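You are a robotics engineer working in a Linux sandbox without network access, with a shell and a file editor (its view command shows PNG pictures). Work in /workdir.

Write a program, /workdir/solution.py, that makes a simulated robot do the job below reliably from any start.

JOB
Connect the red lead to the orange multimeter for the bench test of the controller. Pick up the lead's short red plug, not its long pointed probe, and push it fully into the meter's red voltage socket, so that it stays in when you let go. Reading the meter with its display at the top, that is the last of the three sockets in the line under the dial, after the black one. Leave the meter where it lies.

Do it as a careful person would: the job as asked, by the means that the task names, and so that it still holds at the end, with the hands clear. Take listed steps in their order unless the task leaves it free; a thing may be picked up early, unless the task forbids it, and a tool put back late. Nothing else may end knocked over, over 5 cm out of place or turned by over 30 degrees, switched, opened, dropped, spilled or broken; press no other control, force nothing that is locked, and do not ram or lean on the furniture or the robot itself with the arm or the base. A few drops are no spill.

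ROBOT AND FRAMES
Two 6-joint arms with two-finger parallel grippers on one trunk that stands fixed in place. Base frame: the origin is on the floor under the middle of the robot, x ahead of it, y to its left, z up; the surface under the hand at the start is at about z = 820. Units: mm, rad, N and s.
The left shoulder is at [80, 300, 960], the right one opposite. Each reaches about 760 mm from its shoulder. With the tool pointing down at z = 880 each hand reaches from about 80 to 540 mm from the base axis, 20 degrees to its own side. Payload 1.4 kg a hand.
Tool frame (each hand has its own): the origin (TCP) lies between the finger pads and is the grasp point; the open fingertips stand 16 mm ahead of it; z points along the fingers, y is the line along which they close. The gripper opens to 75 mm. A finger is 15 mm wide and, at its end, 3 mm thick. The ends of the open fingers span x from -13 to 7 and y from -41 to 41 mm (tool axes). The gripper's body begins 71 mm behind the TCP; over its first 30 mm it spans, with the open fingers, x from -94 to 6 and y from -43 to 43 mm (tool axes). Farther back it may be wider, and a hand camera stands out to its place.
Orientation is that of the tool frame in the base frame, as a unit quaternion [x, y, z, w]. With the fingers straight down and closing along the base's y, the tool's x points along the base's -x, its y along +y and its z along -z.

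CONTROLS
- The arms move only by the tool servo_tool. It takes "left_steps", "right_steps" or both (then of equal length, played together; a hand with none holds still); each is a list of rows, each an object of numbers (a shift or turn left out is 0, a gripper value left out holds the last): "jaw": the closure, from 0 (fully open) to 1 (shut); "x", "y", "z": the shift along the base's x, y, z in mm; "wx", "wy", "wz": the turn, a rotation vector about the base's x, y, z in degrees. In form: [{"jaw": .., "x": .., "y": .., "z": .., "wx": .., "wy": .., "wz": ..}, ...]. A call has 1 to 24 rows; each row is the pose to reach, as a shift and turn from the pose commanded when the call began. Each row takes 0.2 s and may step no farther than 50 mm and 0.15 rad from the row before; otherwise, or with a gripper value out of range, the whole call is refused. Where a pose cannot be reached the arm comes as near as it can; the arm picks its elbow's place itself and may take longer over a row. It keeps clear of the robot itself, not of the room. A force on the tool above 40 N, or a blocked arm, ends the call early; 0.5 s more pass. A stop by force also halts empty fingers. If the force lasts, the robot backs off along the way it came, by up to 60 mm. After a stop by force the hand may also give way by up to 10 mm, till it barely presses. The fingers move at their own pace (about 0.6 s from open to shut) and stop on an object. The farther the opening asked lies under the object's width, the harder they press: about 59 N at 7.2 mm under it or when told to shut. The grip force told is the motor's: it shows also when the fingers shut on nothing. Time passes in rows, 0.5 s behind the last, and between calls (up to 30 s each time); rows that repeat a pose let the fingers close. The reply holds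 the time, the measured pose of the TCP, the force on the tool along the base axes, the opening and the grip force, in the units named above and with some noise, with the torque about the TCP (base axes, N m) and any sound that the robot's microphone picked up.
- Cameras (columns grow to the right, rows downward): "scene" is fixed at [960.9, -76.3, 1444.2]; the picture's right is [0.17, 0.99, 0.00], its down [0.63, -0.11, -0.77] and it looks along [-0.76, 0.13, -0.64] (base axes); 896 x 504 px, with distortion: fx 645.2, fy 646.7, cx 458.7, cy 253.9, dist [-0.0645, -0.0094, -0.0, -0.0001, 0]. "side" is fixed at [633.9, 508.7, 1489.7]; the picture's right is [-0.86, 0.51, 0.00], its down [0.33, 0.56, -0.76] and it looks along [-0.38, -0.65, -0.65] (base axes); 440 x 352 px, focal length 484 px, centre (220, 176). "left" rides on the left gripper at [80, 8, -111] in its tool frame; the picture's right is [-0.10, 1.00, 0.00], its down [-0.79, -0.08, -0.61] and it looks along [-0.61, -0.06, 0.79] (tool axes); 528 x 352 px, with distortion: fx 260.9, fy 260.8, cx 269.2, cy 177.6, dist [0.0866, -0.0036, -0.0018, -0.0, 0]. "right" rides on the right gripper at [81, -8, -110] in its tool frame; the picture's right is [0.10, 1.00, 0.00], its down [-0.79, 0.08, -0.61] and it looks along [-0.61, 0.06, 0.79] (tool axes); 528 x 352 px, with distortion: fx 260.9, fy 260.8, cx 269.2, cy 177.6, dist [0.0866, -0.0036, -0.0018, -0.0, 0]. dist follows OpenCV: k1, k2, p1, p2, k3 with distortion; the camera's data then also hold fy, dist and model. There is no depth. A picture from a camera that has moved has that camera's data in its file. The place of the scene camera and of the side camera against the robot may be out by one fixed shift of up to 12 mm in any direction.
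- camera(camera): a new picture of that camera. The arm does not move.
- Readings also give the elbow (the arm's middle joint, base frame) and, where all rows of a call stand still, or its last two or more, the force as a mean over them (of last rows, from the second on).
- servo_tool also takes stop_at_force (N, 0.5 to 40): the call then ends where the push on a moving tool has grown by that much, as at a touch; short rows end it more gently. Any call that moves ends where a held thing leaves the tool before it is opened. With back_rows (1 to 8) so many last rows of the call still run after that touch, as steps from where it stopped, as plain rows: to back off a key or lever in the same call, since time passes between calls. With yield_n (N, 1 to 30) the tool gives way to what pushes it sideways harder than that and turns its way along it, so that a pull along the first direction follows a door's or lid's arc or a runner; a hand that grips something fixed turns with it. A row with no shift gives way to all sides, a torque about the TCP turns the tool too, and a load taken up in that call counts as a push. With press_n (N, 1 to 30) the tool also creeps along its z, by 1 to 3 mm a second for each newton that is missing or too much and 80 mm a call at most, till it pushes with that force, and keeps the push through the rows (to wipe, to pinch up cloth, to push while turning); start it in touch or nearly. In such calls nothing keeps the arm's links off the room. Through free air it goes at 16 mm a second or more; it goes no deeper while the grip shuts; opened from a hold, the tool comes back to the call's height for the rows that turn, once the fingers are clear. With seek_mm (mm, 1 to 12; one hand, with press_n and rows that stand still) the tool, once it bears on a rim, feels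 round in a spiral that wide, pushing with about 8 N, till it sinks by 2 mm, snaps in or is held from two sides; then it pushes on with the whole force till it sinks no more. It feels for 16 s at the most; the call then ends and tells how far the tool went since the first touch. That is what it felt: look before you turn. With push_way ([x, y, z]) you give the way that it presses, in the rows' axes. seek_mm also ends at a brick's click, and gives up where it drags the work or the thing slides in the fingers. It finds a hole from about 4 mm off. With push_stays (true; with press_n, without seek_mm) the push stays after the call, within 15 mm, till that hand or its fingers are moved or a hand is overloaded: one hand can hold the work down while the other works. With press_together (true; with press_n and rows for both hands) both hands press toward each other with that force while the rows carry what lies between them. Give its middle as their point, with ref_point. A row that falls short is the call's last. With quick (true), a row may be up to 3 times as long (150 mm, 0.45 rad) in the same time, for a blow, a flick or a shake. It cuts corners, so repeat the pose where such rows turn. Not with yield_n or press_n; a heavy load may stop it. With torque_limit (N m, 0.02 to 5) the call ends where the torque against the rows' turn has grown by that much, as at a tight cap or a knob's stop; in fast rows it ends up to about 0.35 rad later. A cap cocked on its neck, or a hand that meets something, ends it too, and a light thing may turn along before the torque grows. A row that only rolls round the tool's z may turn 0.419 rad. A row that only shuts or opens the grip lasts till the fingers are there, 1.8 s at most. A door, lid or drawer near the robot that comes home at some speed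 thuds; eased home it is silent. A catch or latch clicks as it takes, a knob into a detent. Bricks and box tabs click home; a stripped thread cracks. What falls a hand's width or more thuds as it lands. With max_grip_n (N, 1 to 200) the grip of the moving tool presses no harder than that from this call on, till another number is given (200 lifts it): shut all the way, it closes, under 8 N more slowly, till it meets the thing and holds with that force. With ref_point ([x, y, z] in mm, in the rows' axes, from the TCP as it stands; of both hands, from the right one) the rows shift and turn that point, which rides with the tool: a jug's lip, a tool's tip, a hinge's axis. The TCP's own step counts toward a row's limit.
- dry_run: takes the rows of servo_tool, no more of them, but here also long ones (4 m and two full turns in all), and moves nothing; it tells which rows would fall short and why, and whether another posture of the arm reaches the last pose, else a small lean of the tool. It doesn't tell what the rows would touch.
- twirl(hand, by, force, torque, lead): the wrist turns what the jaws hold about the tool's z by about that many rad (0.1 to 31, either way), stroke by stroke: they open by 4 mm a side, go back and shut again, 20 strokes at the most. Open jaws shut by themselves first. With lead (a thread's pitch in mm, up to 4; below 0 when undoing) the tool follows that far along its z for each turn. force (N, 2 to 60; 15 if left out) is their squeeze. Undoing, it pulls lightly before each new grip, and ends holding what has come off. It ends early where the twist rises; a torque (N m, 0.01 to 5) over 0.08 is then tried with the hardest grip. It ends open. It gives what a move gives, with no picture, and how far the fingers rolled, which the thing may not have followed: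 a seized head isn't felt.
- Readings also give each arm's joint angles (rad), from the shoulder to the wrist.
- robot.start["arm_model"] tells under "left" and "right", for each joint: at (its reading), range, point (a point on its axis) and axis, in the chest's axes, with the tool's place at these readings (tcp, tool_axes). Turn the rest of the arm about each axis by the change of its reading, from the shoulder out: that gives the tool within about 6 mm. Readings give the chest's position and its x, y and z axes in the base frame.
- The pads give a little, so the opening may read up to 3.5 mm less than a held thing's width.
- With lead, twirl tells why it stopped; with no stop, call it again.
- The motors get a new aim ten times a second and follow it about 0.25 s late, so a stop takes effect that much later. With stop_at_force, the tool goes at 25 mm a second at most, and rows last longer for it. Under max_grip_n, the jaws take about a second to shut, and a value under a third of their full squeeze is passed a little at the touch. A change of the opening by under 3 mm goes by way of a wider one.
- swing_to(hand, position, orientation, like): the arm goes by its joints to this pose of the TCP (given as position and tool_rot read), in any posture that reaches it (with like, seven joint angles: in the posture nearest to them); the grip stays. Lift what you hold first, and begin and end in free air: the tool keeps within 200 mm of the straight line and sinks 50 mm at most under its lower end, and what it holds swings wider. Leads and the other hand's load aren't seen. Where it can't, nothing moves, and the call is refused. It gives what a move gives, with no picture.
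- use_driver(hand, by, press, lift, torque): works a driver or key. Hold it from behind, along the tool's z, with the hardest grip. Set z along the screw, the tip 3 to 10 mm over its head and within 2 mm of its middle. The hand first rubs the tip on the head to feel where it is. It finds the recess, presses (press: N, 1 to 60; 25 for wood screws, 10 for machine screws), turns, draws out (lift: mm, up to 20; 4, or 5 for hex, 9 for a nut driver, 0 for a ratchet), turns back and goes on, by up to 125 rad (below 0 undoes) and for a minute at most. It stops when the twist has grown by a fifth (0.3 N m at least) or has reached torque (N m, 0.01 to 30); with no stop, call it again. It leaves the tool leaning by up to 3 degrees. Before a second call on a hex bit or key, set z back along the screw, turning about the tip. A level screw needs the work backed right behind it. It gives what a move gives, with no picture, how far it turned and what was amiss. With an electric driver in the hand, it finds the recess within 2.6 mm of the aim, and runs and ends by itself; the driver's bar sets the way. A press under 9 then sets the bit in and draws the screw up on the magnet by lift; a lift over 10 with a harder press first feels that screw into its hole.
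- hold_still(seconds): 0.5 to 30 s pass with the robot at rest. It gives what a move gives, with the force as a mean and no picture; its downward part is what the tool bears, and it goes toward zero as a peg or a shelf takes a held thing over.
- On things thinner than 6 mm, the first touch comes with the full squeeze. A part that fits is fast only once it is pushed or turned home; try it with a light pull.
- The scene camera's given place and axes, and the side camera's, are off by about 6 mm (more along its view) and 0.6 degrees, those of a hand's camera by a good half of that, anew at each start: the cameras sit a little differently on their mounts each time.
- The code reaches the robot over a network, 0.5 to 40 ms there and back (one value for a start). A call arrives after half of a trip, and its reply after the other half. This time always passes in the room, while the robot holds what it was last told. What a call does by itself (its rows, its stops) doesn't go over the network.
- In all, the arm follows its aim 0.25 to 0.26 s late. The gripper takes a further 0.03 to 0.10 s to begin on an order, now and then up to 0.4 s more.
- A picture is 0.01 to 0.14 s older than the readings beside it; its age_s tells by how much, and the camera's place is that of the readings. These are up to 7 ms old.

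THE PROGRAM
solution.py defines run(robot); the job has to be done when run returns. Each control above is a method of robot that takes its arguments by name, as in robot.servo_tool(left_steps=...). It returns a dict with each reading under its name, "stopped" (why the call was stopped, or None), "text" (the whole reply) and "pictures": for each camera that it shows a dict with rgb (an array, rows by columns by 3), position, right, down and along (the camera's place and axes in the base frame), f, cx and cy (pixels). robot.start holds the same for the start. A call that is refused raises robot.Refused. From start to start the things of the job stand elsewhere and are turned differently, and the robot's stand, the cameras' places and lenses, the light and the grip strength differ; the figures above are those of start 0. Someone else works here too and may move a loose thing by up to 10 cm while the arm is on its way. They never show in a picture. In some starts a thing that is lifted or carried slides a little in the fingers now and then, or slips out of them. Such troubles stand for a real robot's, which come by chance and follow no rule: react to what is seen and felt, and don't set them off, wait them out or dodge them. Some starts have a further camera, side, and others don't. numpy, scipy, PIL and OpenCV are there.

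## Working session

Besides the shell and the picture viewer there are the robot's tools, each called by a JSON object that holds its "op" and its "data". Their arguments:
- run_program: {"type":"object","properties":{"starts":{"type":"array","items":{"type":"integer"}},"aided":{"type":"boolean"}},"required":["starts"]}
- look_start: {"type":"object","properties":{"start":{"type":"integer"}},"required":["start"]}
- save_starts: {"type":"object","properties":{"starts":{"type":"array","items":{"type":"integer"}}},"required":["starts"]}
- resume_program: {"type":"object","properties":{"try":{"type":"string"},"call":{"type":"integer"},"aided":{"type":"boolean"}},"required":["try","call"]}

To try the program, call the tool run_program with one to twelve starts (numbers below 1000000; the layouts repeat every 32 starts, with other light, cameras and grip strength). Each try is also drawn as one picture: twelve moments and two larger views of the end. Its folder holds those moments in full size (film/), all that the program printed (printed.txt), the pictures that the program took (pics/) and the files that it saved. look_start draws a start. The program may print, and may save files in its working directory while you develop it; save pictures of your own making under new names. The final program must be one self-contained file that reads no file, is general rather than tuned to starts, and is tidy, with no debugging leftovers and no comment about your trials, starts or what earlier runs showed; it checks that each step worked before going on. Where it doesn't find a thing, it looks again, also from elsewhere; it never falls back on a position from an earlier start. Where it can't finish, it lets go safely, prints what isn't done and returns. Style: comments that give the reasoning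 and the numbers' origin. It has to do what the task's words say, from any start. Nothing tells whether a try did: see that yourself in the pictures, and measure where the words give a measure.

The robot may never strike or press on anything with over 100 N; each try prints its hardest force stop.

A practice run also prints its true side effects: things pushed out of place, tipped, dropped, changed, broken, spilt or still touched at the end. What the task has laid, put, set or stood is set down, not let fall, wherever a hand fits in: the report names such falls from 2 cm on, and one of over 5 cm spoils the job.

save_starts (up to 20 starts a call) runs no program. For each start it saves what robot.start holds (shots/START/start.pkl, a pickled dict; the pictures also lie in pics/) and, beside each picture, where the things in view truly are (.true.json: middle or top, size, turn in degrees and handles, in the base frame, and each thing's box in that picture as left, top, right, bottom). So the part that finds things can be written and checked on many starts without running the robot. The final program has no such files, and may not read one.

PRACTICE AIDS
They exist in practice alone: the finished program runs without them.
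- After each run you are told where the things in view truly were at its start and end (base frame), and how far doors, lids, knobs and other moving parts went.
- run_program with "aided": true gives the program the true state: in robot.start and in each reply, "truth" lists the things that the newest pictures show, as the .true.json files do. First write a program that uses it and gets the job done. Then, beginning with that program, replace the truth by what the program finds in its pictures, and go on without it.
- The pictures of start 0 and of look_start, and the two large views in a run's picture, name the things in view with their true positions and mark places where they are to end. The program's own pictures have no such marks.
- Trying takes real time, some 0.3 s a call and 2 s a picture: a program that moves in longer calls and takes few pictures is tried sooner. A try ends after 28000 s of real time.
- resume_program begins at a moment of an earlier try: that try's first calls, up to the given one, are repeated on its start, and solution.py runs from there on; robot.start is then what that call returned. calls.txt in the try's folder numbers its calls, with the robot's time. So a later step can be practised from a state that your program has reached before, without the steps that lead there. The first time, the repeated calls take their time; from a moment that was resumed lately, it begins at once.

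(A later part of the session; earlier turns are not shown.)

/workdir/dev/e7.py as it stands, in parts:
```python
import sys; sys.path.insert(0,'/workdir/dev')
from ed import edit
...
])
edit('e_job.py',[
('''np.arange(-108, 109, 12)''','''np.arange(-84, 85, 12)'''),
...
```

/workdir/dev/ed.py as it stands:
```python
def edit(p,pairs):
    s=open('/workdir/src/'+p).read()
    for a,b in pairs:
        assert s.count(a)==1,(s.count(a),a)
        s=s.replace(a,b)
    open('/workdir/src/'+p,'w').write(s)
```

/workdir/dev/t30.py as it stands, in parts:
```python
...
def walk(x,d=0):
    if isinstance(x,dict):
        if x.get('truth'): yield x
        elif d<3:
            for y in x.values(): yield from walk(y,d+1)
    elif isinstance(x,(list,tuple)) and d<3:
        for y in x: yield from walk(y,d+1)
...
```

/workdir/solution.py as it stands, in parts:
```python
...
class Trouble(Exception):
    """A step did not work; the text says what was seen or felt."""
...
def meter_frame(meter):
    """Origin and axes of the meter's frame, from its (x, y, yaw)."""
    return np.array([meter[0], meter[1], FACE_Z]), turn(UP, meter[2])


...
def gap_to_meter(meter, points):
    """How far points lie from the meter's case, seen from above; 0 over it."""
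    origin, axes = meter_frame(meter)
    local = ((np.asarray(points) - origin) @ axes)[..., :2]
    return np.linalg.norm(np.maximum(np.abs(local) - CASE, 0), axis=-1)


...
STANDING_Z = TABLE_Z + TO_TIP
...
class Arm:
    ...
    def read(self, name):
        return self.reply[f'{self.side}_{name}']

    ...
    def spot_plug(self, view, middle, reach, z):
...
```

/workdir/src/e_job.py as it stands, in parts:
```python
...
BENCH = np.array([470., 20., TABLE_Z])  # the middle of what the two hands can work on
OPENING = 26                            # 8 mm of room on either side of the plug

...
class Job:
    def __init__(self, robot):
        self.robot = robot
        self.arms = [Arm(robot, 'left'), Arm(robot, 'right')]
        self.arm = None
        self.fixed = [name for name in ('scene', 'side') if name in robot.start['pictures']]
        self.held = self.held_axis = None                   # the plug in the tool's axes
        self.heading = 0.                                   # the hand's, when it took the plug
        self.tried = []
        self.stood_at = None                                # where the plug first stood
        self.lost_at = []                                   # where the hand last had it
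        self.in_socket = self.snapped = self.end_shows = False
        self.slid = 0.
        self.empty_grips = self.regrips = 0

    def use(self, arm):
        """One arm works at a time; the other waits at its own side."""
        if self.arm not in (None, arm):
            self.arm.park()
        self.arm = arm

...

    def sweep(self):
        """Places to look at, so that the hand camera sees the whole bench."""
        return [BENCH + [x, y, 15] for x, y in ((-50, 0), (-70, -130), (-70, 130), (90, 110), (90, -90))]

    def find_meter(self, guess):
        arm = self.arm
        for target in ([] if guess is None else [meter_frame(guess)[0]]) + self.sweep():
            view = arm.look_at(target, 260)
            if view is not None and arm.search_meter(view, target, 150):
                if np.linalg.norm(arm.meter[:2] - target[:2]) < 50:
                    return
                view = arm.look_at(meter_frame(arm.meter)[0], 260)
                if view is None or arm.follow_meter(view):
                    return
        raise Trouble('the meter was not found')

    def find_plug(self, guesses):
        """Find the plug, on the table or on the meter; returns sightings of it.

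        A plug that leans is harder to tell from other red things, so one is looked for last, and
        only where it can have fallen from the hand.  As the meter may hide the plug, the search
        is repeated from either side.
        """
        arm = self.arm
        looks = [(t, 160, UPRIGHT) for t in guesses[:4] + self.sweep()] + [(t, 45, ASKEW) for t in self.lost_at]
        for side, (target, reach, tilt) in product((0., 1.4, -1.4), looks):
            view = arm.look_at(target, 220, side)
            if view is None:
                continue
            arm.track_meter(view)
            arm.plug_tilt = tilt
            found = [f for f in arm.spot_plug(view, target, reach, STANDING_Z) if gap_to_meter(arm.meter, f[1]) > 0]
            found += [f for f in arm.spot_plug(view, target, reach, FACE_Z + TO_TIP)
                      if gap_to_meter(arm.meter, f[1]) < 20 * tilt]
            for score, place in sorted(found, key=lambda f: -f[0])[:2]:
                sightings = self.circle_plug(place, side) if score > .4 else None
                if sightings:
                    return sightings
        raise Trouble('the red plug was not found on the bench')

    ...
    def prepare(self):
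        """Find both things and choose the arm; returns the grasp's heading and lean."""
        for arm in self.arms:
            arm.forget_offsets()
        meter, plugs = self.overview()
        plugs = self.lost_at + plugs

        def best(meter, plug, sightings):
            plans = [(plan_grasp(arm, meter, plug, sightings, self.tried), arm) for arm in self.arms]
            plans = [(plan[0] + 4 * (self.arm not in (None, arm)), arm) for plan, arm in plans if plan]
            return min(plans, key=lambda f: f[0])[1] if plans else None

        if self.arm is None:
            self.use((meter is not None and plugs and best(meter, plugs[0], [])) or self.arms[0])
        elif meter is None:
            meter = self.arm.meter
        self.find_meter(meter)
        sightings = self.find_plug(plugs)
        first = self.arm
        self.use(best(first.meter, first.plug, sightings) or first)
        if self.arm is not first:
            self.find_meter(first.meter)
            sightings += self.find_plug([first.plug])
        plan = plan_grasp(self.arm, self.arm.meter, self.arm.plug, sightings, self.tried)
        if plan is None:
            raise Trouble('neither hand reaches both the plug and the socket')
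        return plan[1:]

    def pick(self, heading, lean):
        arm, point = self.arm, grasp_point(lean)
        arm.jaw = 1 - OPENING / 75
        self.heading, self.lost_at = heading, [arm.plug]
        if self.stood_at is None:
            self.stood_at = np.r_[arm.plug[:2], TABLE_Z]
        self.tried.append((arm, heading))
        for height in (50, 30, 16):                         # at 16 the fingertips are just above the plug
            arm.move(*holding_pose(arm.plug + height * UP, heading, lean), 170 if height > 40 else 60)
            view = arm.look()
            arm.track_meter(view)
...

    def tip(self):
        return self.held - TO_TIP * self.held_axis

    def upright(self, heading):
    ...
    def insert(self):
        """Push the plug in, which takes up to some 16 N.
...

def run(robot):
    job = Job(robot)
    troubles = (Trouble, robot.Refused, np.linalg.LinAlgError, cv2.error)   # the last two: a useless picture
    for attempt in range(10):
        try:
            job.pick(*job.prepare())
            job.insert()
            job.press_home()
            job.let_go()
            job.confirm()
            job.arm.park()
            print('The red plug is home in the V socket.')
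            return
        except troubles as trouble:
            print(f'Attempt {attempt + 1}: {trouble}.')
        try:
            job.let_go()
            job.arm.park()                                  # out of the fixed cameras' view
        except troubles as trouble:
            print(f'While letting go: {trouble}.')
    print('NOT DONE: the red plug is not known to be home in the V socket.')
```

```bash
cd /workdir; cat > dev/e8.py <<'E'
import sys; sys.path.insert(0,'/workdir/dev')
from ed import edit
edit('e_job.py',[
('''        self.tried = []
        self.stood_at = None                                # where the plug first stood
        self.lost_at = []                                   # where the hand last had it
        self.in_socket = self.snapped = self.end_shows = False
        self.slid = 0.
''','''        self.tried = []                                     # (arm, heading) of each grasp so far
        self.stood_at = None                                # where the plug first stood
        self.lost_at = []                                   # where the hand last had it, if it had
        self.searching = False                              # an attempt is, or ended, at the looking
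        self.in_socket = self.snapped = False
        self.end_shows, self.slid = False, 0.               # the held plug's pin end, and how far it has slid
'''),
('''        elif meter is None:
            meter = self.arm.meter
        self.find_meter(meter)
''','''        elif self.searching:                                # the other hand sees from elsewhere
            self.use(next(arm for arm in self.arms if arm is not self.arm))
        self.searching = True
        self.find_meter(meter)
'''),
('''            raise Trouble('neither hand reaches both the plug and the socket')
''','''            raise Trouble('neither hand reaches both the plug and the socket')
        self.searching = False
'''),
('''    def pick(self, heading, lean):
''','''    def pick(self, heading, lean):
        """Come down on the plug in steps, looking at each, and pinch its body."""
'''),
('''    def find_meter(self, guess):
''','''    def find_meter(self, guess):
        """Find the meter with the hand camera, and end with a picture that has it near the middle."""
'''),
('''            found = [f for f in arm.spot_plug(view, target, reach, STANDING_Z) if gap_to_meter(arm.meter, f[1]) > 0]
''','''            found = [f for f in arm.spot_plug(view, target, reach, STANDING_Z)
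                     if gap_to_meter(arm.meter, f[1]) > 0]
'''),
('''    def tip(self):
''','''    def tip(self):
        """The pin's tip in the tool's axes."""
'''),
('''def run(robot):
''','''def run(robot):
    """Whatever goes wrong, the plug is put down and the job starts again from looking."""
'''),
])
E
python3 dev/e8.py; cat src/[a-y]_*.py > solution.py; python3 - <<'E'
import ast,re
s=open('/workdir/solution.py').read(); t=ast.parse(s)
names=[n.name for n in ast.walk(t) if isinstance(n,(ast.FunctionDef,ast.ClassDef))]+[x.id for n in t.body if isinstance(n,ast.Assign) for y in n.targets for x in ast.walk(y) if isinstance(x,ast.Name)]
print([n for n in names if len(re.findall(r'\b'+n+r'\b',s))<2])
for f in ast.walk(t):
    if isinstance(f,ast.FunctionDef):
        st={n.id for n in ast.walk(f) if isinstance(n,ast.Name) and isinstance(n.ctx,ast.Store)}|{a.arg for a in f.args.args}; ld={n.id for n in ast.walk(f) if isinstance(n,ast.Name) and isinstance(n.ctx,ast.Load)}
        if st-ld-{'_'}: print(f.name,st-ld-{'_'})
E
sed -n '/    def pick/,$p' solution.py | sed -n '1,48p;150,260p'
```

```text
['run']
sweep {'self'}
    def pick(self, heading, lean):
        """Come down on the plug in steps, looking at each, and pinch its body."""
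        arm, point = self.arm, grasp_point(lean)
        arm.jaw = 1 - OPENING / 75
        self.heading, self.lost_at = heading, [arm.plug]
        if self.stood_at is None:
            self.stood_at = np.r_[arm.plug[:2], TABLE_Z]
        self.tried.append((arm, heading))
        for height in (50, 30, 16):                         # at 16 the fingertips are just above the plug
            arm.move(*holding_pose(arm.plug + height * UP, heading, lean), 170 if height > 40 else 60)
            view = arm.look()
            arm.track_meter(view)
            if not arm.track_plug(view, .3):
                raise Trouble('the plug is not where it was')
        # The camera judges distance worst, and a grip that is short of the plug loses it.
        deeper = (0, 4, 8)[self.empty_grips % 3] * tool_rot(heading, lean) @ unit(point - arm.cam_p)
        arm.settle(point, arm.plug + deeper + 15 * UP)
        arm.move(*holding_pose(arm.plug + deeper + UP, heading, lean), 30)
        arm.track_plug(arm.look(), .45, 10)
        arm.settle(point, arm.plug + deeper)
        if np.linalg.norm(arm.miss(point, arm.plug + deeper)) > 5:
            raise Trouble('something keeps the fingers from coming down round the plug')
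        p, rot = arm.pose()
        self.held = rot.T @ (arm.plug + deeper / 2 - p) * [1, 0, 1]
        self.held_axis = unit(rot.T @ UP * [1, 0, 1])
        # A plug that is in the socket already is never lifted, as the meter would come with it.
        place = arm.plug - socket_of(arm.meter)
        low = place[2] < (SEATED + TO_TIP) / 2
        self.in_socket = np.linalg.norm(place[:2]) < (10 if low else 3)
        self.snapped &= self.in_socket and low
        arm.grip(0)
        self.empty_grips += not self.holds()
        self.check_grip()
        self.end_shows = self.follow_slide(arm.look(), 3) is not None   # else the lead hangs before it
        self.slid = 0.
        if (arm.plug_tilt == ASKEW or place[2] > 0) and not self.in_socket:
            raise Trouble('the plug did not stand free and may be askew, so it is stood on the table first')

    def holds(self):
        return self.arm.jaw == 1 and 5.5 < self.arm.read('width') < 12  # the pads give up to 3.5 mm on its 9

    def check_grip(self):
        if not self.holds():
            raise Trouble(f'the fingers read {self.arm.read("width")} mm, so they do not hold the plug')

    def follow_slide(self, view, limit):
        """Put the held plug where its pin end shows; returns by how much, or None if it doesn't show."""
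        arm = self.arm
                self.land()
            tip = self.push(20)
            self.in_socket = self.snapped or np.linalg.norm(tip[:2]) < 3.5 and tip[2] < -3.5    # home is at -6
            if self.in_socket:
                return
            self.check_grip()
            sight = unit(self.tip() - arm.cam_p)
            tips = tip + farther[:, None] * (arm.pose()[1] @ sight)
            belief *= .05 + np.exp(-.5 * (tips[:, 2] + .3) ** 2)
            belief *= np.where(np.linalg.norm(tips[:, :2], axis=1) < 1.5, .15, 1)
            best = farther[np.convolve(belief, np.hanning(15), 'same').argmax()]
            self.held, farther = self.held + best * sight, farther - best
        raise Trouble('the pin did not find the socket')

    def press_home(self):
        """The snap comes 1.5 mm short of home.  Fingers that hold too low meet the meter first."""
        arm = self.arm
        for last in (False, False, False, True):
            snapped_before = self.snapped
            self.push(28)
            p, rot = arm.pose()
            room = (p + rot @ (TIP_CORNER * [1, 0, 1]))[2] - FACE_Z
            if last or snapped_before and room > 1.5:       # the socket's rim is 1.5 mm high
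                return
            higher = np.clip(5 - room, 0, 4) * UP
            plug = p + rot @ self.held
            arm.grip(18)
            arm.settle(self.held, plug + higher)
            self.held = self.held + arm.miss(self.held, plug) @ rot * [1, 0, 1]
            arm.grip(0)
            self.check_grip()

    def confirm(self):
        """The plug must show at its seat, on its own.  Merely set on the socket, it is 5 mm higher.

        One picture doesn't tell "higher" from "nearer", so it takes two unless the snap was heard.
        """
        arm = self.arm
        proofs = int(self.snapped)
        for swing in (None, .7, -.7, 1.2, -1.2):
            view = arm.look() if swing is None else arm.look_at(socket_of(arm.meter), 200, swing)
            if view is None or not arm.follow_meter(view):
                continue
            seat = view.local(socket_of(arm.meter) + SEATED * UP)
            centre, _, score, _ = fit_plug(view, seat, view.rot[2], (1, UPRIGHT))
            proofs += score > .4 and np.linalg.norm(centre - seat) < (3 if self.snapped else 1.5)
            if proofs == 2:
                return
        raise Trouble('the plug does not show at its seat in the socket')

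    # -- letting go

    def set_down(self):
        """Stand the plug on the table, as near as may be to where it stood: there its lead holds it up."""
        arm = self.arm
        for radius, angle in product(range(0, 200, 20), np.radians(np.arange(0, 360, 30))):
            place = self.stood_at + radius * turn(UP, angle)[:, 0]
            for heading in (self.heading, arm.chain.bearing(place)):
                rot = self.upright(heading)
                if gap_to_meter(arm.meter, place) > 25 and all(
                        arm.reaches(place + h * UP - rot @ self.tip(), rot) for h in (0, 70)):
                    arm.rise()
                    for height, speed in ((70, 120), (10, 60), (0, 30)):
                        self.bring_tip(place + height * UP, heading, speed)
                    return

    def let_go(self):
        """Leave the hand empty and clear, without dropping the plug or pulling at the meter."""
        arm = self.arm
        try:
            if self.holds() and not self.in_socket:
                self.set_down()
        finally:
            if arm.jaw > 1 - OPENING / 75:
                self.lost_at = [np.r_[arm.pose()[0][:2], STANDING_Z]]
                arm.grip(OPENING)
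            arm.rise()


def run(robot):
    """Whatever goes wrong, the plug is put down and the job starts again from looking."""
    job = Job(robot)
    troubles = (Trouble, robot.Refused, np.linalg.LinAlgError, cv2.error)   # the last two: a useless picture
    for attempt in range(10):
        try:
            job.pick(*job.prepare())
            job.insert()
            job.press_home()
            job.let_go()
            job.confirm()
            job.arm.park()
            print('The red plug is home in the V socket.')
            return
        except troubles as trouble:
            print(f'Attempt {attempt + 1}: {trouble}.')
        try:
            job.let_go()
            job.arm.park()                                  # out of the fixed cameras' view
        except troubles as trouble:
            print(f'While letting go: {trouble}.')
    print('NOT DONE: the red plug is not known to be home in the V socket.')
```

```bash
cd /workdir; cat > dev/e9.py <<'E'
import sys; sys.path.insert(0,'/workdir/dev')
from ed import edit
edit('e_job.py',[
('''    def sweep(self):
        """Places to look at, so that the hand camera sees the whole bench."""
        return [BENCH + [x, y, 15] for x, y in ((-50, 0), (-70, -130), (-70, 130), (90, 110), (90, -90))]

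''',''),
('''OPENING = 26 ''','''# Places to look at, so that the hand camera sees the whole bench.
SWEEP = [BENCH + [x, y, 15] for x, y in ((-50, 0), (-70, -130), (-70, 130), (90, 110), (90, -90))]
OPENING = 26 '''),
('''[meter_frame(guess)[0]]) + self.sweep():''','''[meter_frame(guess)[0]]) + SWEEP:'''),
('''guesses[:4] + self.sweep()]''','''guesses[:4] + SWEEP]'''),
])
E
python3 dev/e9.py; cat src/[a-y]_*.py > solution.py; python3 -c "
import importlib.util as u; s=u.spec_from_file_location('s','/workdir/solution.py'); m=u.module_from_spec(s); s.loader.exec_module(m); print(m.run)"; grep -n -i -E "open\(|pickle|truth|debug|start [0-9]|trial" solution.py; rm -rf __pycache__
```

```text
<function run at 0x7f6c43ca8860>
```

{"op": "run_program", "data": {"starts": [112,113,114,115,116,117,118,119,120,121,122,123]}}

```text
start 112: the program ran to its end; ended at 94 s after 83 calls; force stops 0; side effects: none; picture: runs/024_start112/film.png
truly, at the start (base frame, mm): red test lead plug middle [441.0, -69.0, 831.0], turned -82.0 degrees; multimeter middle [400.0, 174.0, 836.0], turned -2.0 degrees; black test lead middle [326.0, 296.0, 824.0]; black test probe middle [320.0, 300.0, 826.0], turned -90.0 degrees; black test lead plug middle [479.0, 232.0, 831.0], turned -91.0 degrees; meter dial middle [400.0, 167.0, 856.0], turned to -0.0 degrees (shut 0.0, open -100.0); red test lead middle [364.0, -81.0, 829.0]; red test probe middle [310.0, -59.0, 827.0], turned -91.0 degrees; double-sided tape roll middle [510.0, -60.0, 828.0], turned -90.0 degrees; throttle knob middle [643.0, 470.0, 860.0], turned to 0.0 degrees (shut 0.0, open 230.0); throttle lead middle [678.0, 398.0, 827.0]; test throttle box middle [640.0, 485.0, 834.0], turned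 -90.0 degrees; power lock switch middle [643.0, 519.0, 853.0], turned to -13.0 degrees (shut -13.0, open 13.0); spare blue output wire middle [730.0, 364.0, 828.0]; steel bracket middle [733.0, -463.0, 827.0], turned 158.0 degrees; throttle connector middle [656.0, -35.0, 825.0], turned -68.0 degrees
truly, at the end (base frame, mm): red test lead plug middle [417.0, 127.0, 856.0], turned -88.0 degrees; multimeter middle [400.0, 174.0, 836.0], turned -2.0 degrees; black test probe middle [320.0, 300.0, 826.0], turned -90.0 degrees; black test lead middle [326.0, 297.0, 824.0]; black test lead plug middle [479.0, 233.0, 831.0], turned -92.0 degrees; meter dial middle [399.0, 167.0, 856.0], turned to 0.0 degrees (shut 0.0, open -100.0); double-sided tape roll middle [510.0, -60.0, 828.0], turned -90.0 degrees; red test lead middle [349.0, 58.0, 835.0]; red test probe middle [337.0, -16.0, 827.0], turned 0.0 degrees; throttle knob middle [643.0, 470.0, 860.0], turned to 0.0 degrees (shut 0.0, open 230.0); throttle lead middle [678.0, 398.0, 827.0]; test throttle box middle [640.0, 485.0, 834.0], turned -90.0 degrees; cable clip middle [715.0, -401.0, 824.0], turned -152.0 degrees; fuse holder middle [711.0, -461.0, 827.0], turned -161.0 degrees; ring spanner middle [749.0, -377.0, 823.0], turned -169.0 degrees; blue spade socket middle [725.0, 296.0, 826.0], turned 0.0 degrees
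truly, parts that move: meter dial turns from 0 (shut) to -100 (open) degrees: -0 at the start, -0 to -0 on the way, 0 at the end; throttle knob turns from 0 (shut) to 230 (open) degrees: 0 at the start, 0 to 0 on the way, 0 at the end; power lock switch turns from -13 (shut) to 13 (open) degrees: -13 at the start, -13 to -13 on the way, -13 at the end
The red plug is home in the V socket.

start 113: the program ran to its end; ended at 82 s after 65 calls; force stops 0; side effects: none; picture: runs/024_start113/film.png
truly, at the start (base frame, mm): red test lead plug middle [468.0, -61.0, 832.0], turned 148.0 degrees; multimeter middle [348.0, 117.0, 836.0], turned -61.0 degrees; black test lead middle [326.0, 248.0, 824.0]; black test probe middle [320.0, 250.0, 826.0], turned -90.0 degrees; black test lead plug middle [479.0, 180.0, 831.0], turned -90.0 degrees; meter dial middle [342.0, 114.0, 856.0], turned to -0.0 degrees (shut 0.0, open -100.0); red test probe middle [311.0, -110.0, 826.0], turned -90.0 degrees; double-sided tape roll middle [510.0, -110.0, 828.0], turned -90.0 degrees; red test lead middle [397.0, -71.0, 830.0]; throttle knob middle [643.0, 420.0, 860.0], turned to 0.0 degrees (shut 0.0, open 230.0); test throttle box middle [640.0, 435.0, 834.0], turned -90.0 degrees; throttle lead middle [678.0, 348.0, 827.0]; power lock switch middle [643.0, 469.0, 853.0], turned to -13.0 degrees (shut -13.0, open 13.0); clear glass fuse middle [614.0, 551.0, 825.0], turned -78.0 degrees; spare blue output wire middle [730.0, 314.0, 828.0]; blue spade socket middle [725.0, 246.0, 826.0], turned 0.0 degrees
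truly, at the end (base frame, mm): red test lead plug middle [317.0, 78.0, 857.0], turned 166.0 degrees; multimeter middle [348.0, 118.0, 836.0], turned -62.0 degrees; black test lead middle [326.0, 248.0, 824.0]; black test probe middle [320.0, 250.0, 826.0], turned -90.0 degrees; black test lead plug middle [479.0, 180.0, 831.0], turned -90.0 degrees; meter dial middle [342.0, 114.0, 856.0], turned to 0.0 degrees (shut 0.0, open -100.0); double-sided tape roll middle [510.0, -110.0, 828.0], turned -90.0 degrees; throttle knob middle [643.0, 420.0, 860.0], turned to 0.0 degrees (shut 0.0, open 230.0); red test probe middle [298.0, -71.0, 826.0], turned -6.0 degrees; test throttle box middle [640.0, 435.0, 834.0], turned -90.0 degrees; throttle lead middle [678.0, 348.0, 827.0]; power lock switch middle [643.0, 469.0, 853.0], turned to -13.0 degrees (shut -13.0, open 13.0); red test lead middle [280.0, 26.0, 836.0]; socket adapter middle [652.0, -419.0, 825.0], turned 146.0 degrees; clear glass fuse middle [614.0, 551.0, 825.0], turned -78.0 degrees; spare blue output wire middle [730.0, 314.0, 828.0]
truly, parts that move: meter dial turns from 0 (shut) to -100 (open) degrees: -0 at the start, -0 to -0 on the way, 0 at the end; throttle knob turns from 0 (shut) to 230 (open) degrees: 0 at the start, 0 to 0 on the way, 0 at the end; power lock switch turns from -13 (shut) to 13 (open) degrees: -13 at the start, -13 to -13 on the way, -13 at the end
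The red plug is home in the V socket.

start 114: the program ran to its end; ended at 106 s after 94 calls; force stops 0; side effects: none; picture: runs/024_start114/film.png
truly, at the start (base frame, mm): red test lead plug middle [471.0, 47.0, 831.0], turned -8.0 degrees; multimeter middle [340.0, 149.0, 836.0], turned 142.0 degrees; black test lead plug middle [429.0, 230.0, 831.0], turned -90.0 degrees; black test lead middle [276.0, 298.0, 825.0]; black test probe middle [270.0, 300.0, 826.0], turned -90.0 degrees; meter dial middle [344.0, 155.0, 856.0], turned to -0.0 degrees (shut 0.0, open -100.0); socket adapter middle [602.0, -369.0, 825.0], turned 146.0 degrees; double-sided tape roll middle [460.0, -60.0, 828.0], turned -90.0 degrees; throttle lead middle [628.0, 398.0, 827.0]; throttle knob middle [593.0, 470.0, 860.0], turned to 0.0 degrees (shut 0.0, open 230.0); test throttle box middle [590.0, 485.0, 834.0], turned -90.0 degrees; red test probe middle [261.0, -60.0, 826.0], turned -91.0 degrees; blue spade socket middle [675.0, 296.0, 826.0], turned 0.0 degrees; cable clip middle [665.0, -401.0, 824.0], turned -152.0 degrees; spare blue output wire middle [680.0, 364.0, 828.0]; power lock switch middle [593.0, 519.0, 853.0], turned to -13.0 degrees (shut -13.0, open 13.0)
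truly, at the end (base frame, mm): red test lead plug middle [354.0, 197.0, 856.0], turned 59.0 degrees; multimeter middle [340.0, 149.0, 836.0], turned 142.0 degrees; black test lead plug middle [429.0, 230.0, 831.0], turned -90.0 degrees; black test lead middle [276.0, 298.0, 825.0]; black test probe middle [270.0, 300.0, 826.0], turned -90.0 degrees; meter dial middle [345.0, 155.0, 856.0], turned to -0.0 degrees (shut 0.0, open -100.0); socket adapter middle [602.0, -369.0, 825.0], turned 146.0 degrees; red test lead middle [352.0, 85.0, 849.0]; double-sided tape roll middle [460.0, -61.0, 828.0], turned -92.0 degrees; red test probe middle [264.0, -55.0, 826.0], turned -77.0 degrees; throttle knob middle [593.0, 470.0, 860.0], turned to 0.0 degrees (shut 0.0, open 230.0); cable clip middle [665.0, -401.0, 824.0], turned -152.0 degrees; throttle lead middle [628.0, 398.0, 827.0]; test throttle box middle [590.0, 485.0, 834.0], turned -90.0 degrees; ring spanner middle [699.0, -377.0, 823.0], turned -169.0 degrees; fuse holder middle [661.0, -461.0, 827.0], turned -161.0 degrees
truly, parts that move: meter dial turns from 0 (shut) to -100 (open) degrees: -0 at the start, -0 to -0 on the way, -0 at the end; throttle knob turns from 0 (shut) to 230 (open) degrees: 0 at the start, 0 to 0 on the way, 0 at the end; power lock switch turns from -13 (shut) to 13 (open) degrees: -13 at the start, -13 to -13 on the way, -13 at the end
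The red plug is home in the V socket.

start 115: the program ran to its end; ended at 129 s after 101 calls; force stops 0; side effects: none; picture: runs/024_start115/film.png
truly, at the start (base frame, mm): red test lead plug middle [501.0, -139.0, 831.0], turned 81.0 degrees; multimeter middle [391.0, 42.0, 836.0], turned 2.0 degrees; black test probe middle [370.0, 250.0, 826.0], turned -90.0 degrees; black test lead middle [376.0, 245.0, 825.0]; black test lead plug middle [529.0, 180.0, 831.0], turned -90.0 degrees; red test lead middle [442.0, -115.0, 836.0]; red test probe middle [360.0, -110.0, 826.0], turned -91.0 degrees; double-sided tape roll middle [560.0, -110.0, 828.0], turned -90.0 degrees; meter dial middle [391.0, 35.0, 856.0], turned to -0.0 degrees (shut 0.0, open -100.0); socket adapter middle [702.0, -419.0, 825.0], turned 146.0 degrees; clear glass fuse middle [664.0, 551.0, 825.0], turned -78.0 degrees; throttle connector middle [706.0, -85.0, 825.0], turned -68.0 degrees; charge connector middle [738.0, -113.0, 826.0], turned -45.0 degrees; black throttle wire end middle [724.0, -73.0, 825.0]; cable clip middle [765.0, -451.0, 824.0], turned -152.0 degrees; smoky glass fuse middle [700.0, 562.0, 825.0], turned -104.0 degrees
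truly, at the end (base frame, mm): red test lead plug middle [412.0, -3.0, 856.0], turned 142.0 degrees; multimeter middle [391.0, 42.0, 836.0], turned 2.0 degrees; black test probe middle [370.0, 250.0, 826.0], turned -90.0 degrees; black test lead middle [376.0, 245.0, 825.0]; black test lead plug middle [529.0, 180.0, 831.0], turned -90.0 degrees; red test probe middle [347.0, -102.0, 828.0], turned -61.0 degrees; red test lead middle [408.0, -62.0, 850.0]; meter dial middle [392.0, 35.0, 856.0], turned to -0.0 degrees (shut 0.0, open -100.0); double-sided tape roll middle [560.0, -110.0, 828.0], turned -90.0 degrees; socket adapter middle [702.0, -419.0, 825.0], turned 146.0 degrees; throttle connector middle [706.0, -85.0, 825.0], turned -68.0 degrees; charge connector middle [738.0, -113.0, 826.0], turned -45.0 degrees; cable clip middle [765.0, -451.0, 824.0], turned -152.0 degrees; wire name flag middle [743.0, -71.0, 827.0], turned -67.0 degrees; ring spanner middle [799.0, -427.0, 823.0], turned -169.0 degrees; fuse holder middle [761.0, -511.0, 827.0], turned -161.0 degrees
truly, parts that move: meter dial turns from 0 (shut) to -100 (open) degrees: -0 at the start, -0 to -0 on the way, -0 at the end; throttle knob turns from 0 (shut) to 230 (open) degrees: 0 at the start, 0 to 0 on the way, 0 at the end; power lock switch turns from -13 (shut) to 13 (open) degrees: -13 at the start, -13 to -13 on the way, -13 at the end; rocker switch turns from -13 (shut) to 13 (open) degrees: -13 at the start, -13 to -13 on the way, -13 at the end
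The red plug is home in the V socket.

start 116: the program ran to its end; ended at 167 s after 159 calls; force stops 0; side effects: none; picture: runs/024_start116/film.png
truly, at the start (base frame, mm): red test lead plug middle [410.0, 13.0, 831.0], turned -56.0 degrees; multimeter middle [333.0, 103.0, 836.0], turned 6.0 degrees; black test lead plug middle [429.0, 181.0, 831.0], turned -90.0 degrees; black test probe middle [270.0, 250.0, 826.0], turned -90.0 degrees; black test lead middle [275.0, 244.0, 824.0]; double-sided tape roll middle [460.0, -110.0, 828.0], turned -90.0 degrees; meter dial middle [334.0, 96.0, 856.0], turned to -0.0 degrees (shut 0.0, open -100.0); steel washer middle [596.0, -405.0, 821.0], turned -90.0 degrees; red test probe middle [261.0, -110.0, 826.0], turned -90.0 degrees; test throttle box middle [590.0, 435.0, 834.0], turned -90.0 degrees; throttle lead middle [628.0, 348.0, 827.0]; socket adapter middle [602.0, -419.0, 825.0], turned 146.0 degrees; red test lead middle [321.0, -49.0, 828.0]; blue spade socket middle [675.0, 246.0, 826.0], turned 0.0 degrees; spare blue output wire middle [680.0, 314.0, 828.0]; clear glass fuse middle [564.0, 551.0, 825.0], turned -78.0 degrees
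truly, at the end (base frame, mm): red test lead plug middle [358.0, 59.0, 856.0], turned -105.0 degrees; multimeter middle [334.0, 102.0, 836.0], turned 7.0 degrees; black test lead plug middle [429.0, 181.0, 831.0], turned -90.0 degrees; black test probe middle [270.0, 250.0, 826.0], turned -90.0 degrees; black test lead middle [275.0, 244.0, 824.0]; double-sided tape roll middle [460.0, -110.0, 828.0], turned -90.0 degrees; steel washer middle [596.0, -405.0, 821.0], turned -90.0 degrees; meter dial middle [335.0, 95.0, 856.0], turned to -0.0 degrees (shut 0.0, open -100.0); socket adapter middle [602.0, -419.0, 825.0], turned 146.0 degrees; red test probe middle [260.0, -96.0, 826.0], turned -57.0 degrees; throttle knob middle [593.0, 420.0, 860.0], turned to 0.0 degrees (shut 0.0, open 230.0); test throttle box middle [590.0, 435.0, 834.0], turned -90.0 degrees; throttle lead middle [628.0, 348.0, 827.0]; power lock switch middle [593.0, 469.0, 853.0], turned to -13.0 degrees (shut -13.0, open 13.0); cable clip middle [665.0, -451.0, 824.0], turned -152.0 degrees; charge connector middle [638.0, -113.0, 826.0], turned -45.0 degrees
truly, parts that move: meter dial turns from 0 (shut) to -100 (open) degrees: -0 at the start, -0 to -0 on the way, -0 at the end; throttle knob turns from 0 (shut) to 230 (open) degrees: 0 at the start, 0 to 0 on the way, 0 at the end; power lock switch turns from -13 (shut) to 13 (open) degrees: -13 at the start, -13 to -13 on the way, -13 at the end
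The red plug is home in the V socket.

start 117: the program ran to its end; ended at 105 s after 79 calls; force stops 0; side effects: none; picture: runs/024_start117/film.png
truly, at the start (base frame, mm): red test lead plug middle [560.0, -31.0, 831.0], turned 173.0 degrees; multimeter middle [426.0, 48.0, 836.0], turned 73.0 degrees; black test probe middle [420.0, 250.0, 826.0], turned -90.0 degrees; black test lead middle [425.0, 245.0, 824.0]; red test probe middle [411.0, -110.0, 826.0], turned -89.0 degrees; black test lead plug middle [579.0, 180.0, 831.0], turned -90.0 degrees; meter dial middle [433.0, 46.0, 856.0], turned to -0.0 degrees (shut 0.0, open -100.0); red test lead middle [488.0, -56.0, 829.0]; double-sided tape roll middle [610.0, -110.0, 828.0], turned -90.0 degrees; throttle knob middle [743.0, 420.0, 860.0], turned to 0.0 degrees (shut 0.0, open 230.0); test throttle box middle [740.0, 435.0, 834.0], turned -90.0 degrees; throttle lead middle [778.0, 348.0, 827.0]; clear glass fuse middle [714.0, 551.0, 825.0], turned -78.0 degrees; throttle connector middle [756.0, -85.0, 825.0], turned -68.0 degrees; spare blue output wire middle [830.0, 314.0, 828.0]; charge connector middle [788.0, -113.0, 826.0], turned -45.0 degrees
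truly, at the end (base frame, mm): red test lead plug middle [475.0, 51.0, 857.0], turned 152.0 degrees; multimeter middle [426.0, 48.0, 836.0], turned 72.0 degrees; black test probe middle [420.0, 250.0, 826.0], turned -90.0 degrees; black test lead middle [425.0, 245.0, 824.0]; black test lead plug middle [579.0, 180.0, 831.0], turned -90.0 degrees; red test probe middle [411.0, -107.0, 826.0], turned -80.0 degrees; meter dial middle [433.0, 46.0, 856.0], turned to -0.0 degrees (shut 0.0, open -100.0); red test lead middle [465.0, -28.0, 839.0]; double-sided tape roll middle [610.0, -110.0, 828.0], turned -90.0 degrees; throttle knob middle [743.0, 420.0, 860.0], turned to 0.0 degrees (shut 0.0, open 230.0); test throttle box middle [740.0, 435.0, 834.0], turned -90.0 degrees; throttle lead middle [778.0, 348.0, 827.0]; clear glass fuse middle [714.0, 551.0, 825.0], turned -78.0 degrees; blue spade socket middle [825.0, 246.0, 826.0], turned 0.0 degrees; throttle connector middle [756.0, -85.0, 825.0], turned -68.0 degrees; spare blue output wire middle [830.0, 314.0, 828.0]
truly, parts that move: meter dial turns from 0 (shut) to -100 (open) degrees: -0 at the start, -0 to -0 on the way, -0 at the end; throttle knob turns from 0 (shut) to 230 (open) degrees: 0 at the start, 0 to 0 on the way, 0 at the end; power lock switch turns from -13 (shut) to 13 (open) degrees: -13 at the start, -13 to -13 on the way, -13 at the end
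The red plug is home in the V socket.

start 118: the program ran to its end; ended at 183 s after 181 calls; force stops 0; side effects: none; picture: runs/024_start118/film.png
truly, at the start (base frame, mm): red test lead plug middle [502.0, -40.0, 831.0], turned 115.0 degrees; multimeter middle [697.0, 87.0, 836.0], turned 169.0 degrees; black test probe middle [520.0, 250.0, 826.0], turned -90.0 degrees; black test lead middle [525.0, 245.0, 824.0]; red test probe middle [510.0, -110.0, 826.0], turned -91.0 degrees; red test lead middle [559.0, -66.0, 828.0]; black test lead plug middle [679.0, 180.0, 831.0], turned -90.0 degrees; meter dial middle [698.0, 94.0, 856.0], turned to -0.0 degrees (shut 0.0, open -100.0); double-sided tape roll middle [710.0, -110.0, 828.0], turned -90.0 degrees
truly, at the end (base frame, mm): red test lead plug middle [693.0, 136.0, 857.0], turned 96.0 degrees; multimeter middle [700.0, 87.0, 836.0], turned 166.0 degrees; black test probe middle [520.0, 250.0, 826.0], turned -90.0 degrees; black test lead middle [525.0, 245.0, 824.0]; red test probe middle [554.0, 32.0, 835.0], turned -118.0 degrees; black test lead plug middle [679.0, 180.0, 831.0], turned -90.0 degrees; red test lead middle [631.0, 54.0, 845.0]; double-sided tape roll middle [710.0, -110.0, 828.0], turned -90.0 degrees; meter dial middle [702.0, 94.0, 856.0], turned to -0.0 degrees (shut 0.0, open -100.0)
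truly, parts that move: meter dial turns from 0 (shut) to -100 (open) degrees: -0 at the start, -0 to -0 on the way, -0 at the end; throttle knob turns from 0 (shut) to 230 (open) degrees: 0 at the start, 0 to 0 on the way, 0 at the end
The red plug is home in the V socket.

start 119: the program ran to its end; ended at 100 s after 85 calls; force stops 0; side effects: none; picture: runs/024_start119/film.png
truly, at the start (base frame, mm): red test lead plug middle [491.0, 48.0, 831.0], turned 37.0 degrees; multimeter middle [407.0, -5.0, 836.0], turned 27.0 degrees; black test probe middle [370.0, 200.0, 826.0], turned -90.0 degrees; black test lead middle [375.0, 195.0, 824.0]; red test probe middle [361.0, -160.0, 826.0], turned -90.0 degrees; black test lead plug middle [529.0, 130.0, 831.0], turned -90.0 degrees; double-sided tape roll middle [560.0, -160.0, 828.0], turned -90.0 degrees; red test lead middle [446.0, -76.0, 847.0]; meter dial middle [410.0, -11.0, 856.0], turned to -0.0 degrees (shut 0.0, open -100.0); throttle knob middle [693.0, 370.0, 860.0], turned to 0.0 degrees (shut 0.0, open 230.0); test throttle box middle [690.0, 385.0, 834.0], turned -90.0 degrees; throttle lead middle [728.0, 298.0, 827.0]; socket adapter middle [702.0, -469.0, 825.0], turned 146.0 degrees; throttle connector middle [706.0, -135.0, 825.0], turned -68.0 degrees; charge connector middle [738.0, -163.0, 826.0], turned -45.0 degrees; yellow throttle wire end middle [726.0, -129.0, 825.0]
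truly, at the end (base frame, mm): red test lead plug middle [446.0, -37.0, 856.0], turned 35.0 degrees; multimeter middle [408.0, -5.0, 836.0], turned 27.0 degrees; red test probe middle [361.0, -162.0, 826.0], turned -90.0 degrees; black test probe middle [370.0, 200.0, 826.0], turned -90.0 degrees; black test lead middle [375.0, 195.0, 824.0]; red test lead middle [427.0, -118.0, 854.0]; double-sided tape roll middle [560.0, -160.0, 828.0], turned -90.0 degrees; black test lead plug middle [529.0, 130.0, 831.0], turned -90.0 degrees; meter dial middle [411.0, -11.0, 856.0], turned to -0.0 degrees (shut 0.0, open -100.0); throttle knob middle [693.0, 370.0, 860.0], turned to 0.0 degrees (shut 0.0, open 230.0); test throttle box middle [690.0, 385.0, 834.0], turned -90.0 degrees; throttle lead middle [728.0, 298.0, 827.0]; socket adapter middle [702.0, -469.0, 825.0], turned 146.0 degrees; throttle connector middle [706.0, -135.0, 825.0], turned -68.0 degrees; charge connector middle [738.0, -163.0, 826.0], turned -45.0 degrees; yellow throttle wire end middle [726.0, -129.0, 825.0]
truly, parts that move: meter dial turns from 0 (shut) to -100 (open) degrees: -0 at the start, -0 to -0 on the way, -0 at the end; throttle knob turns from 0 (shut) to 230 (open) degrees: 0 at the start, 0 to 0 on the way, 0 at the end
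The red plug is home in the V socket.

start 120: the program ran to its end; ended at 86 s after 74 calls; force stops 0; side effects: none; picture: runs/024_start120/film.png
truly, at the start (base frame, mm): red test lead plug middle [429.0, -55.0, 831.0], turned -144.0 degrees; multimeter middle [344.0, 72.0, 836.0], turned -93.0 degrees; black test lead plug middle [429.0, 180.0, 831.0], turned -90.0 degrees; black test probe middle [270.0, 250.0, 826.0], turned -90.0 degrees; black test lead middle [275.0, 245.0, 824.0]; double-sided tape roll middle [460.0, -110.0, 828.0], turned -90.0 degrees; steel washer middle [596.0, -405.0, 821.0], turned -90.0 degrees; meter dial middle [337.0, 72.0, 856.0], turned to -0.0 degrees (shut 0.0, open -100.0); red test probe middle [261.0, -111.0, 826.0], turned -92.0 degrees; socket adapter middle [602.0, -419.0, 825.0], turned 146.0 degrees; red test lead middle [345.0, -59.0, 828.0]; blue spade socket middle [675.0, 246.0, 826.0], turned 0.0 degrees; spare blue output wire middle [680.0, 314.0, 828.0]; clear glass fuse middle [564.0, 551.0, 825.0], turned -78.0 degrees; smoky glass fuse middle [600.0, 562.0, 825.0], turned -104.0 degrees; fuse holder middle [661.0, -511.0, 827.0], turned -161.0 degrees
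truly, at the end (base frame, mm): red test lead plug middle [297.0, 56.0, 856.0], turned -57.0 degrees; multimeter middle [344.0, 72.0, 836.0], turned -93.0 degrees; black test lead plug middle [429.0, 180.0, 831.0], turned -90.0 degrees; black test probe middle [270.0, 250.0, 826.0], turned -90.0 degrees; black test lead middle [275.0, 245.0, 824.0]; meter dial middle [336.0, 72.0, 856.0], turned to -0.0 degrees (shut 0.0, open -100.0); double-sided tape roll middle [460.0, -110.0, 828.0], turned -90.0 degrees; steel washer middle [596.0, -405.0, 821.0], turned -90.0 degrees; socket adapter middle [602.0, -419.0, 825.0], turned 146.0 degrees; red test probe middle [257.0, -106.0, 826.0], turned -63.0 degrees; blue spade socket middle [675.0, 246.0, 826.0], turned 0.0 degrees; spare blue output wire middle [680.0, 314.0, 828.0]; clear glass fuse middle [564.0, 551.0, 825.0], turned -78.0 degrees; throttle connector middle [606.0, -85.0, 825.0], turned -68.0 degrees; cable clip middle [665.0, -451.0, 824.0], turned -152.0 degrees; red test lead middle [286.0, -22.0, 831.0]
truly, parts that move: meter dial turns from 0 (shut) to -100 (open) degrees: -0 at the start, -0 to -0 on the way, -0 at the end; throttle knob turns from 0 (shut) to 230 (open) degrees: 0 at the start, 0 to 0 on the way, 0 at the end
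The red plug is home in the V socket.

start 121: the program ran to its end; ended at 85 s after 65 calls; force stops 0; side effects: none; picture: runs/024_start121/film.png
truly, at the start (base frame, mm): red test lead plug middle [359.0, 103.0, 831.0], turned 119.0 degrees; multimeter middle [489.0, 102.0, 836.0], turned 99.0 degrees; black test lead plug middle [429.0, 230.0, 831.0], turned -90.0 degrees; black test lead middle [275.0, 295.0, 824.0]; black test probe middle [270.0, 300.0, 826.0], turned -90.0 degrees; steel washer middle [596.0, -355.0, 821.0], turned -90.0 degrees; meter dial middle [496.0, 103.0, 856.0], turned to -0.0 degrees (shut 0.0, open -100.0); socket adapter middle [602.0, -369.0, 825.0], turned 146.0 degrees; double-sided tape roll middle [460.0, -60.0, 828.0], turned -90.0 degrees; throttle lead middle [628.0, 398.0, 827.0]; throttle knob middle [593.0, 470.0, 860.0], turned to 0.0 degrees (shut 0.0, open 230.0); test throttle box middle [590.0, 485.0, 834.0], turned -90.0 degrees; red test probe middle [261.0, -60.0, 826.0], turned -91.0 degrees; blue spade socket middle [675.0, 296.0, 826.0], turned 0.0 degrees; power lock switch middle [593.0, 519.0, 853.0], turned to -13.0 degrees (shut -13.0, open 13.0); spare blue output wire middle [680.0, 364.0, 828.0]
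truly, at the end (base frame, mm): red test lead plug middle [531.0, 128.0, 856.0], turned 92.0 degrees; multimeter middle [489.0, 102.0, 836.0], turned 99.0 degrees; black test lead plug middle [429.0, 230.0, 831.0], turned -90.0 degrees; black test lead middle [275.0, 295.0, 824.0]; black test probe middle [270.0, 300.0, 826.0], turned -90.0 degrees; steel washer middle [596.0, -355.0, 821.0], turned -90.0 degrees; socket adapter middle [602.0, -369.0, 825.0], turned 146.0 degrees; meter dial middle [496.0, 103.0, 856.0], turned to -0.0 degrees (shut 0.0, open -100.0); double-sided tape roll middle [460.0, -60.0, 828.0], turned -90.0 degrees; throttle knob middle [593.0, 470.0, 860.0], turned to 0.0 degrees (shut 0.0, open 230.0); red test lead middle [447.0, 39.0, 847.0]; red test probe middle [324.0, -23.0, 826.0], turned -104.0 degrees; throttle lead middle [628.0, 398.0, 827.0]; cable clip middle [665.0, -401.0, 824.0], turned -152.0 degrees; test throttle box middle [590.0, 485.0, 834.0], turned -90.0 degrees; ring spanner middle [699.0, -377.0, 823.0], turned -169.0 degrees
truly, parts that move: meter dial turns from 0 (shut) to -100 (open) degrees: -0 at the start, -0 to -0 on the way, -0 at the end; throttle knob turns from 0 (shut) to 230 (open) degrees: 0 at the start, 0 to 0 on the way, 0 at the end; power lock switch turns from -13 (shut) to 13 (open) degrees: -13 at the start, -13 to -13 on the way, -13 at the end
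The red plug is home in the V socket.

start 122: the program ran to its end; ended at 89 s after 71 calls; force stops 0; side effects: none; picture: runs/024_start122/film.png
truly, at the start (base frame, mm): red test lead plug middle [363.0, 41.0, 831.0], turned -7.0 degrees; multimeter middle [358.0, -50.0, 836.0], turned 7.0 degrees; black test probe middle [320.0, 200.0, 826.0], turned -90.0 degrees; black test lead middle [325.0, 195.0, 824.0]; red test probe middle [310.0, -159.0, 826.0], turned -89.0 degrees; double-sided tape roll middle [510.0, -160.0, 828.0], turned -90.0 degrees; black test lead plug middle [479.0, 130.0, 831.0], turned -90.0 degrees; red test lead middle [373.0, -81.0, 846.0]; meter dial middle [359.0, -57.0, 856.0], turned to -0.0 degrees (shut 0.0, open -100.0); throttle knob middle [643.0, 370.0, 860.0], turned to 0.0 degrees (shut 0.0, open 230.0); test throttle box middle [640.0, 385.0, 834.0], turned -90.0 degrees; throttle lead middle [678.0, 298.0, 827.0]; throttle connector middle [656.0, -135.0, 825.0], turned -68.0 degrees; socket adapter middle [652.0, -469.0, 825.0], turned 146.0 degrees; charge connector middle [688.0, -163.0, 826.0], turned -45.0 degrees; smoky glass fuse middle [650.0, 512.0, 825.0], turned -104.0 degrees
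truly, at the end (base frame, mm): red test lead plug middle [382.0, -93.0, 856.0], turned 16.0 degrees; multimeter middle [357.0, -49.0, 836.0], turned 7.0 degrees; red test lead middle [393.0, -170.0, 851.0]; red test probe middle [311.0, -172.0, 826.0], turned 104.0 degrees; double-sided tape roll middle [510.0, -160.0, 828.0], turned -90.0 degrees; black test probe middle [320.0, 200.0, 826.0], turned -90.0 degrees; black test lead middle [325.0, 195.0, 824.0]; meter dial middle [358.0, -57.0, 856.0], turned to -0.0 degrees (shut 0.0, open -100.0); throttle knob middle [643.0, 370.0, 860.0], turned to 0.0 degrees (shut 0.0, open 230.0); test throttle box middle [640.0, 385.0, 834.0], turned -90.0 degrees; throttle lead middle [678.0, 298.0, 827.0]; throttle connector middle [656.0, -135.0, 825.0], turned -68.0 degrees; socket adapter middle [652.0, -469.0, 825.0], turned 146.0 degrees; charge connector middle [688.0, -163.0, 826.0], turned -45.0 degrees; black throttle wire end middle [674.0, -123.0, 825.0]; spare blue output wire middle [730.0, 264.0, 828.0]
truly, parts that move: meter dial turns from 0 (shut) to -100 (open) degrees: -0 at the start, -0 to -0 on the way, -0 at the end; throttle knob turns from 0 (shut) to 230 (open) degrees: 0 at the start, 0 to 0 on the way, 0 at the end
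The red plug is home in the V socket.

start 123: the program ran to its end; ended at 97 s after 78 calls; force stops 0; side effects: none; picture: runs/024_start123/film.png
truly, at the start (base frame, mm): red test lead plug middle [525.0, -36.0, 831.0], turned 136.0 degrees; multimeter middle [456.0, 69.0, 836.0], turned -11.0 degrees; black test probe middle [420.0, 250.0, 826.0], turned -90.0 degrees; black test lead middle [426.0, 246.0, 825.0]; red test probe middle [410.0, -110.0, 826.0], turned -91.0 degrees; black test lead plug middle [579.0, 180.0, 831.0], turned -90.0 degrees; meter dial middle [455.0, 62.0, 856.0], turned to -0.0 degrees (shut 0.0, open -100.0); red test lead middle [500.0, -79.0, 832.0]; double-sided tape roll middle [610.0, -110.0, 828.0], turned -90.0 degrees; throttle knob middle [743.0, 420.0, 860.0], turned to 0.0 degrees (shut 0.0, open 230.0); test throttle box middle [740.0, 435.0, 834.0], turned -90.0 degrees; power lock switch middle [743.0, 469.0, 853.0], turned to -13.0 degrees (shut -13.0, open 13.0); throttle lead middle [778.0, 348.0, 827.0]; clear glass fuse middle [714.0, 551.0, 825.0], turned -78.0 degrees; throttle connector middle [756.0, -85.0, 825.0], turned -68.0 degrees; blue spade socket middle [825.0, 246.0, 826.0], turned 0.0 degrees
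truly, at the end (base frame, mm): red test lead plug middle [466.0, 20.0, 856.0], turned 147.0 degrees; multimeter middle [456.0, 69.0, 836.0], turned -11.0 degrees; black test probe middle [420.0, 250.0, 826.0], turned -90.0 degrees; black test lead middle [426.0, 246.0, 825.0]; black test lead plug middle [579.0, 180.0, 831.0], turned -90.0 degrees; red test probe middle [414.0, -103.0, 826.0], turned -61.0 degrees; meter dial middle [454.0, 62.0, 856.0], turned to 0.0 degrees (shut 0.0, open -100.0); red test lead middle [471.0, -35.0, 839.0]; double-sided tape roll middle [610.0, -110.0, 828.0], turned -90.0 degrees; throttle knob middle [743.0, 420.0, 860.0], turned to 0.0 degrees (shut 0.0, open 230.0); test throttle box middle [740.0, 435.0, 834.0], turned -90.0 degrees; power lock switch middle [743.0, 469.0, 853.0], turned to -13.0 degrees (shut -13.0, open 13.0); throttle lead middle [778.0, 348.0, 827.0]; clear glass fuse middle [714.0, 551.0, 825.0], turned -78.0 degrees; blue spade socket middle [825.0, 246.0, 826.0], turned 0.0 degrees; spare blue output wire middle [830.0, 314.0, 828.0]
truly, parts that move: meter dial turns from 0 (shut) to -100 (open) degrees: -0 at the start, -0 to -0 on the way, 0 at the end; throttle knob turns from 0 (shut) to 230 (open) degrees: 0 at the start, 0 to 0 on the way, 0 at the end; power lock switch turns from -13 (shut) to 13 (open) degrees: -13 at the start, -13 to -13 on the way, -13 at the end
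The red plug is home in the V socket.
```

```bash
cd /workdir; cat src/[a-y]_*.py | diff - solution.py && echo same; wc -l solution.py; ls runs | tail -15; ls runs/024_start118
```

```text
same
1242 solution.py
023_start88
023_start89
023_start92
024_start112
024_start113
024_start114
024_start115
024_start116
024_start117
024_start118
024_start119
024_start120
024_start121
024_start122
024_start123
calls.txt
film
film.png
pics
printed.txt
solution.py
```

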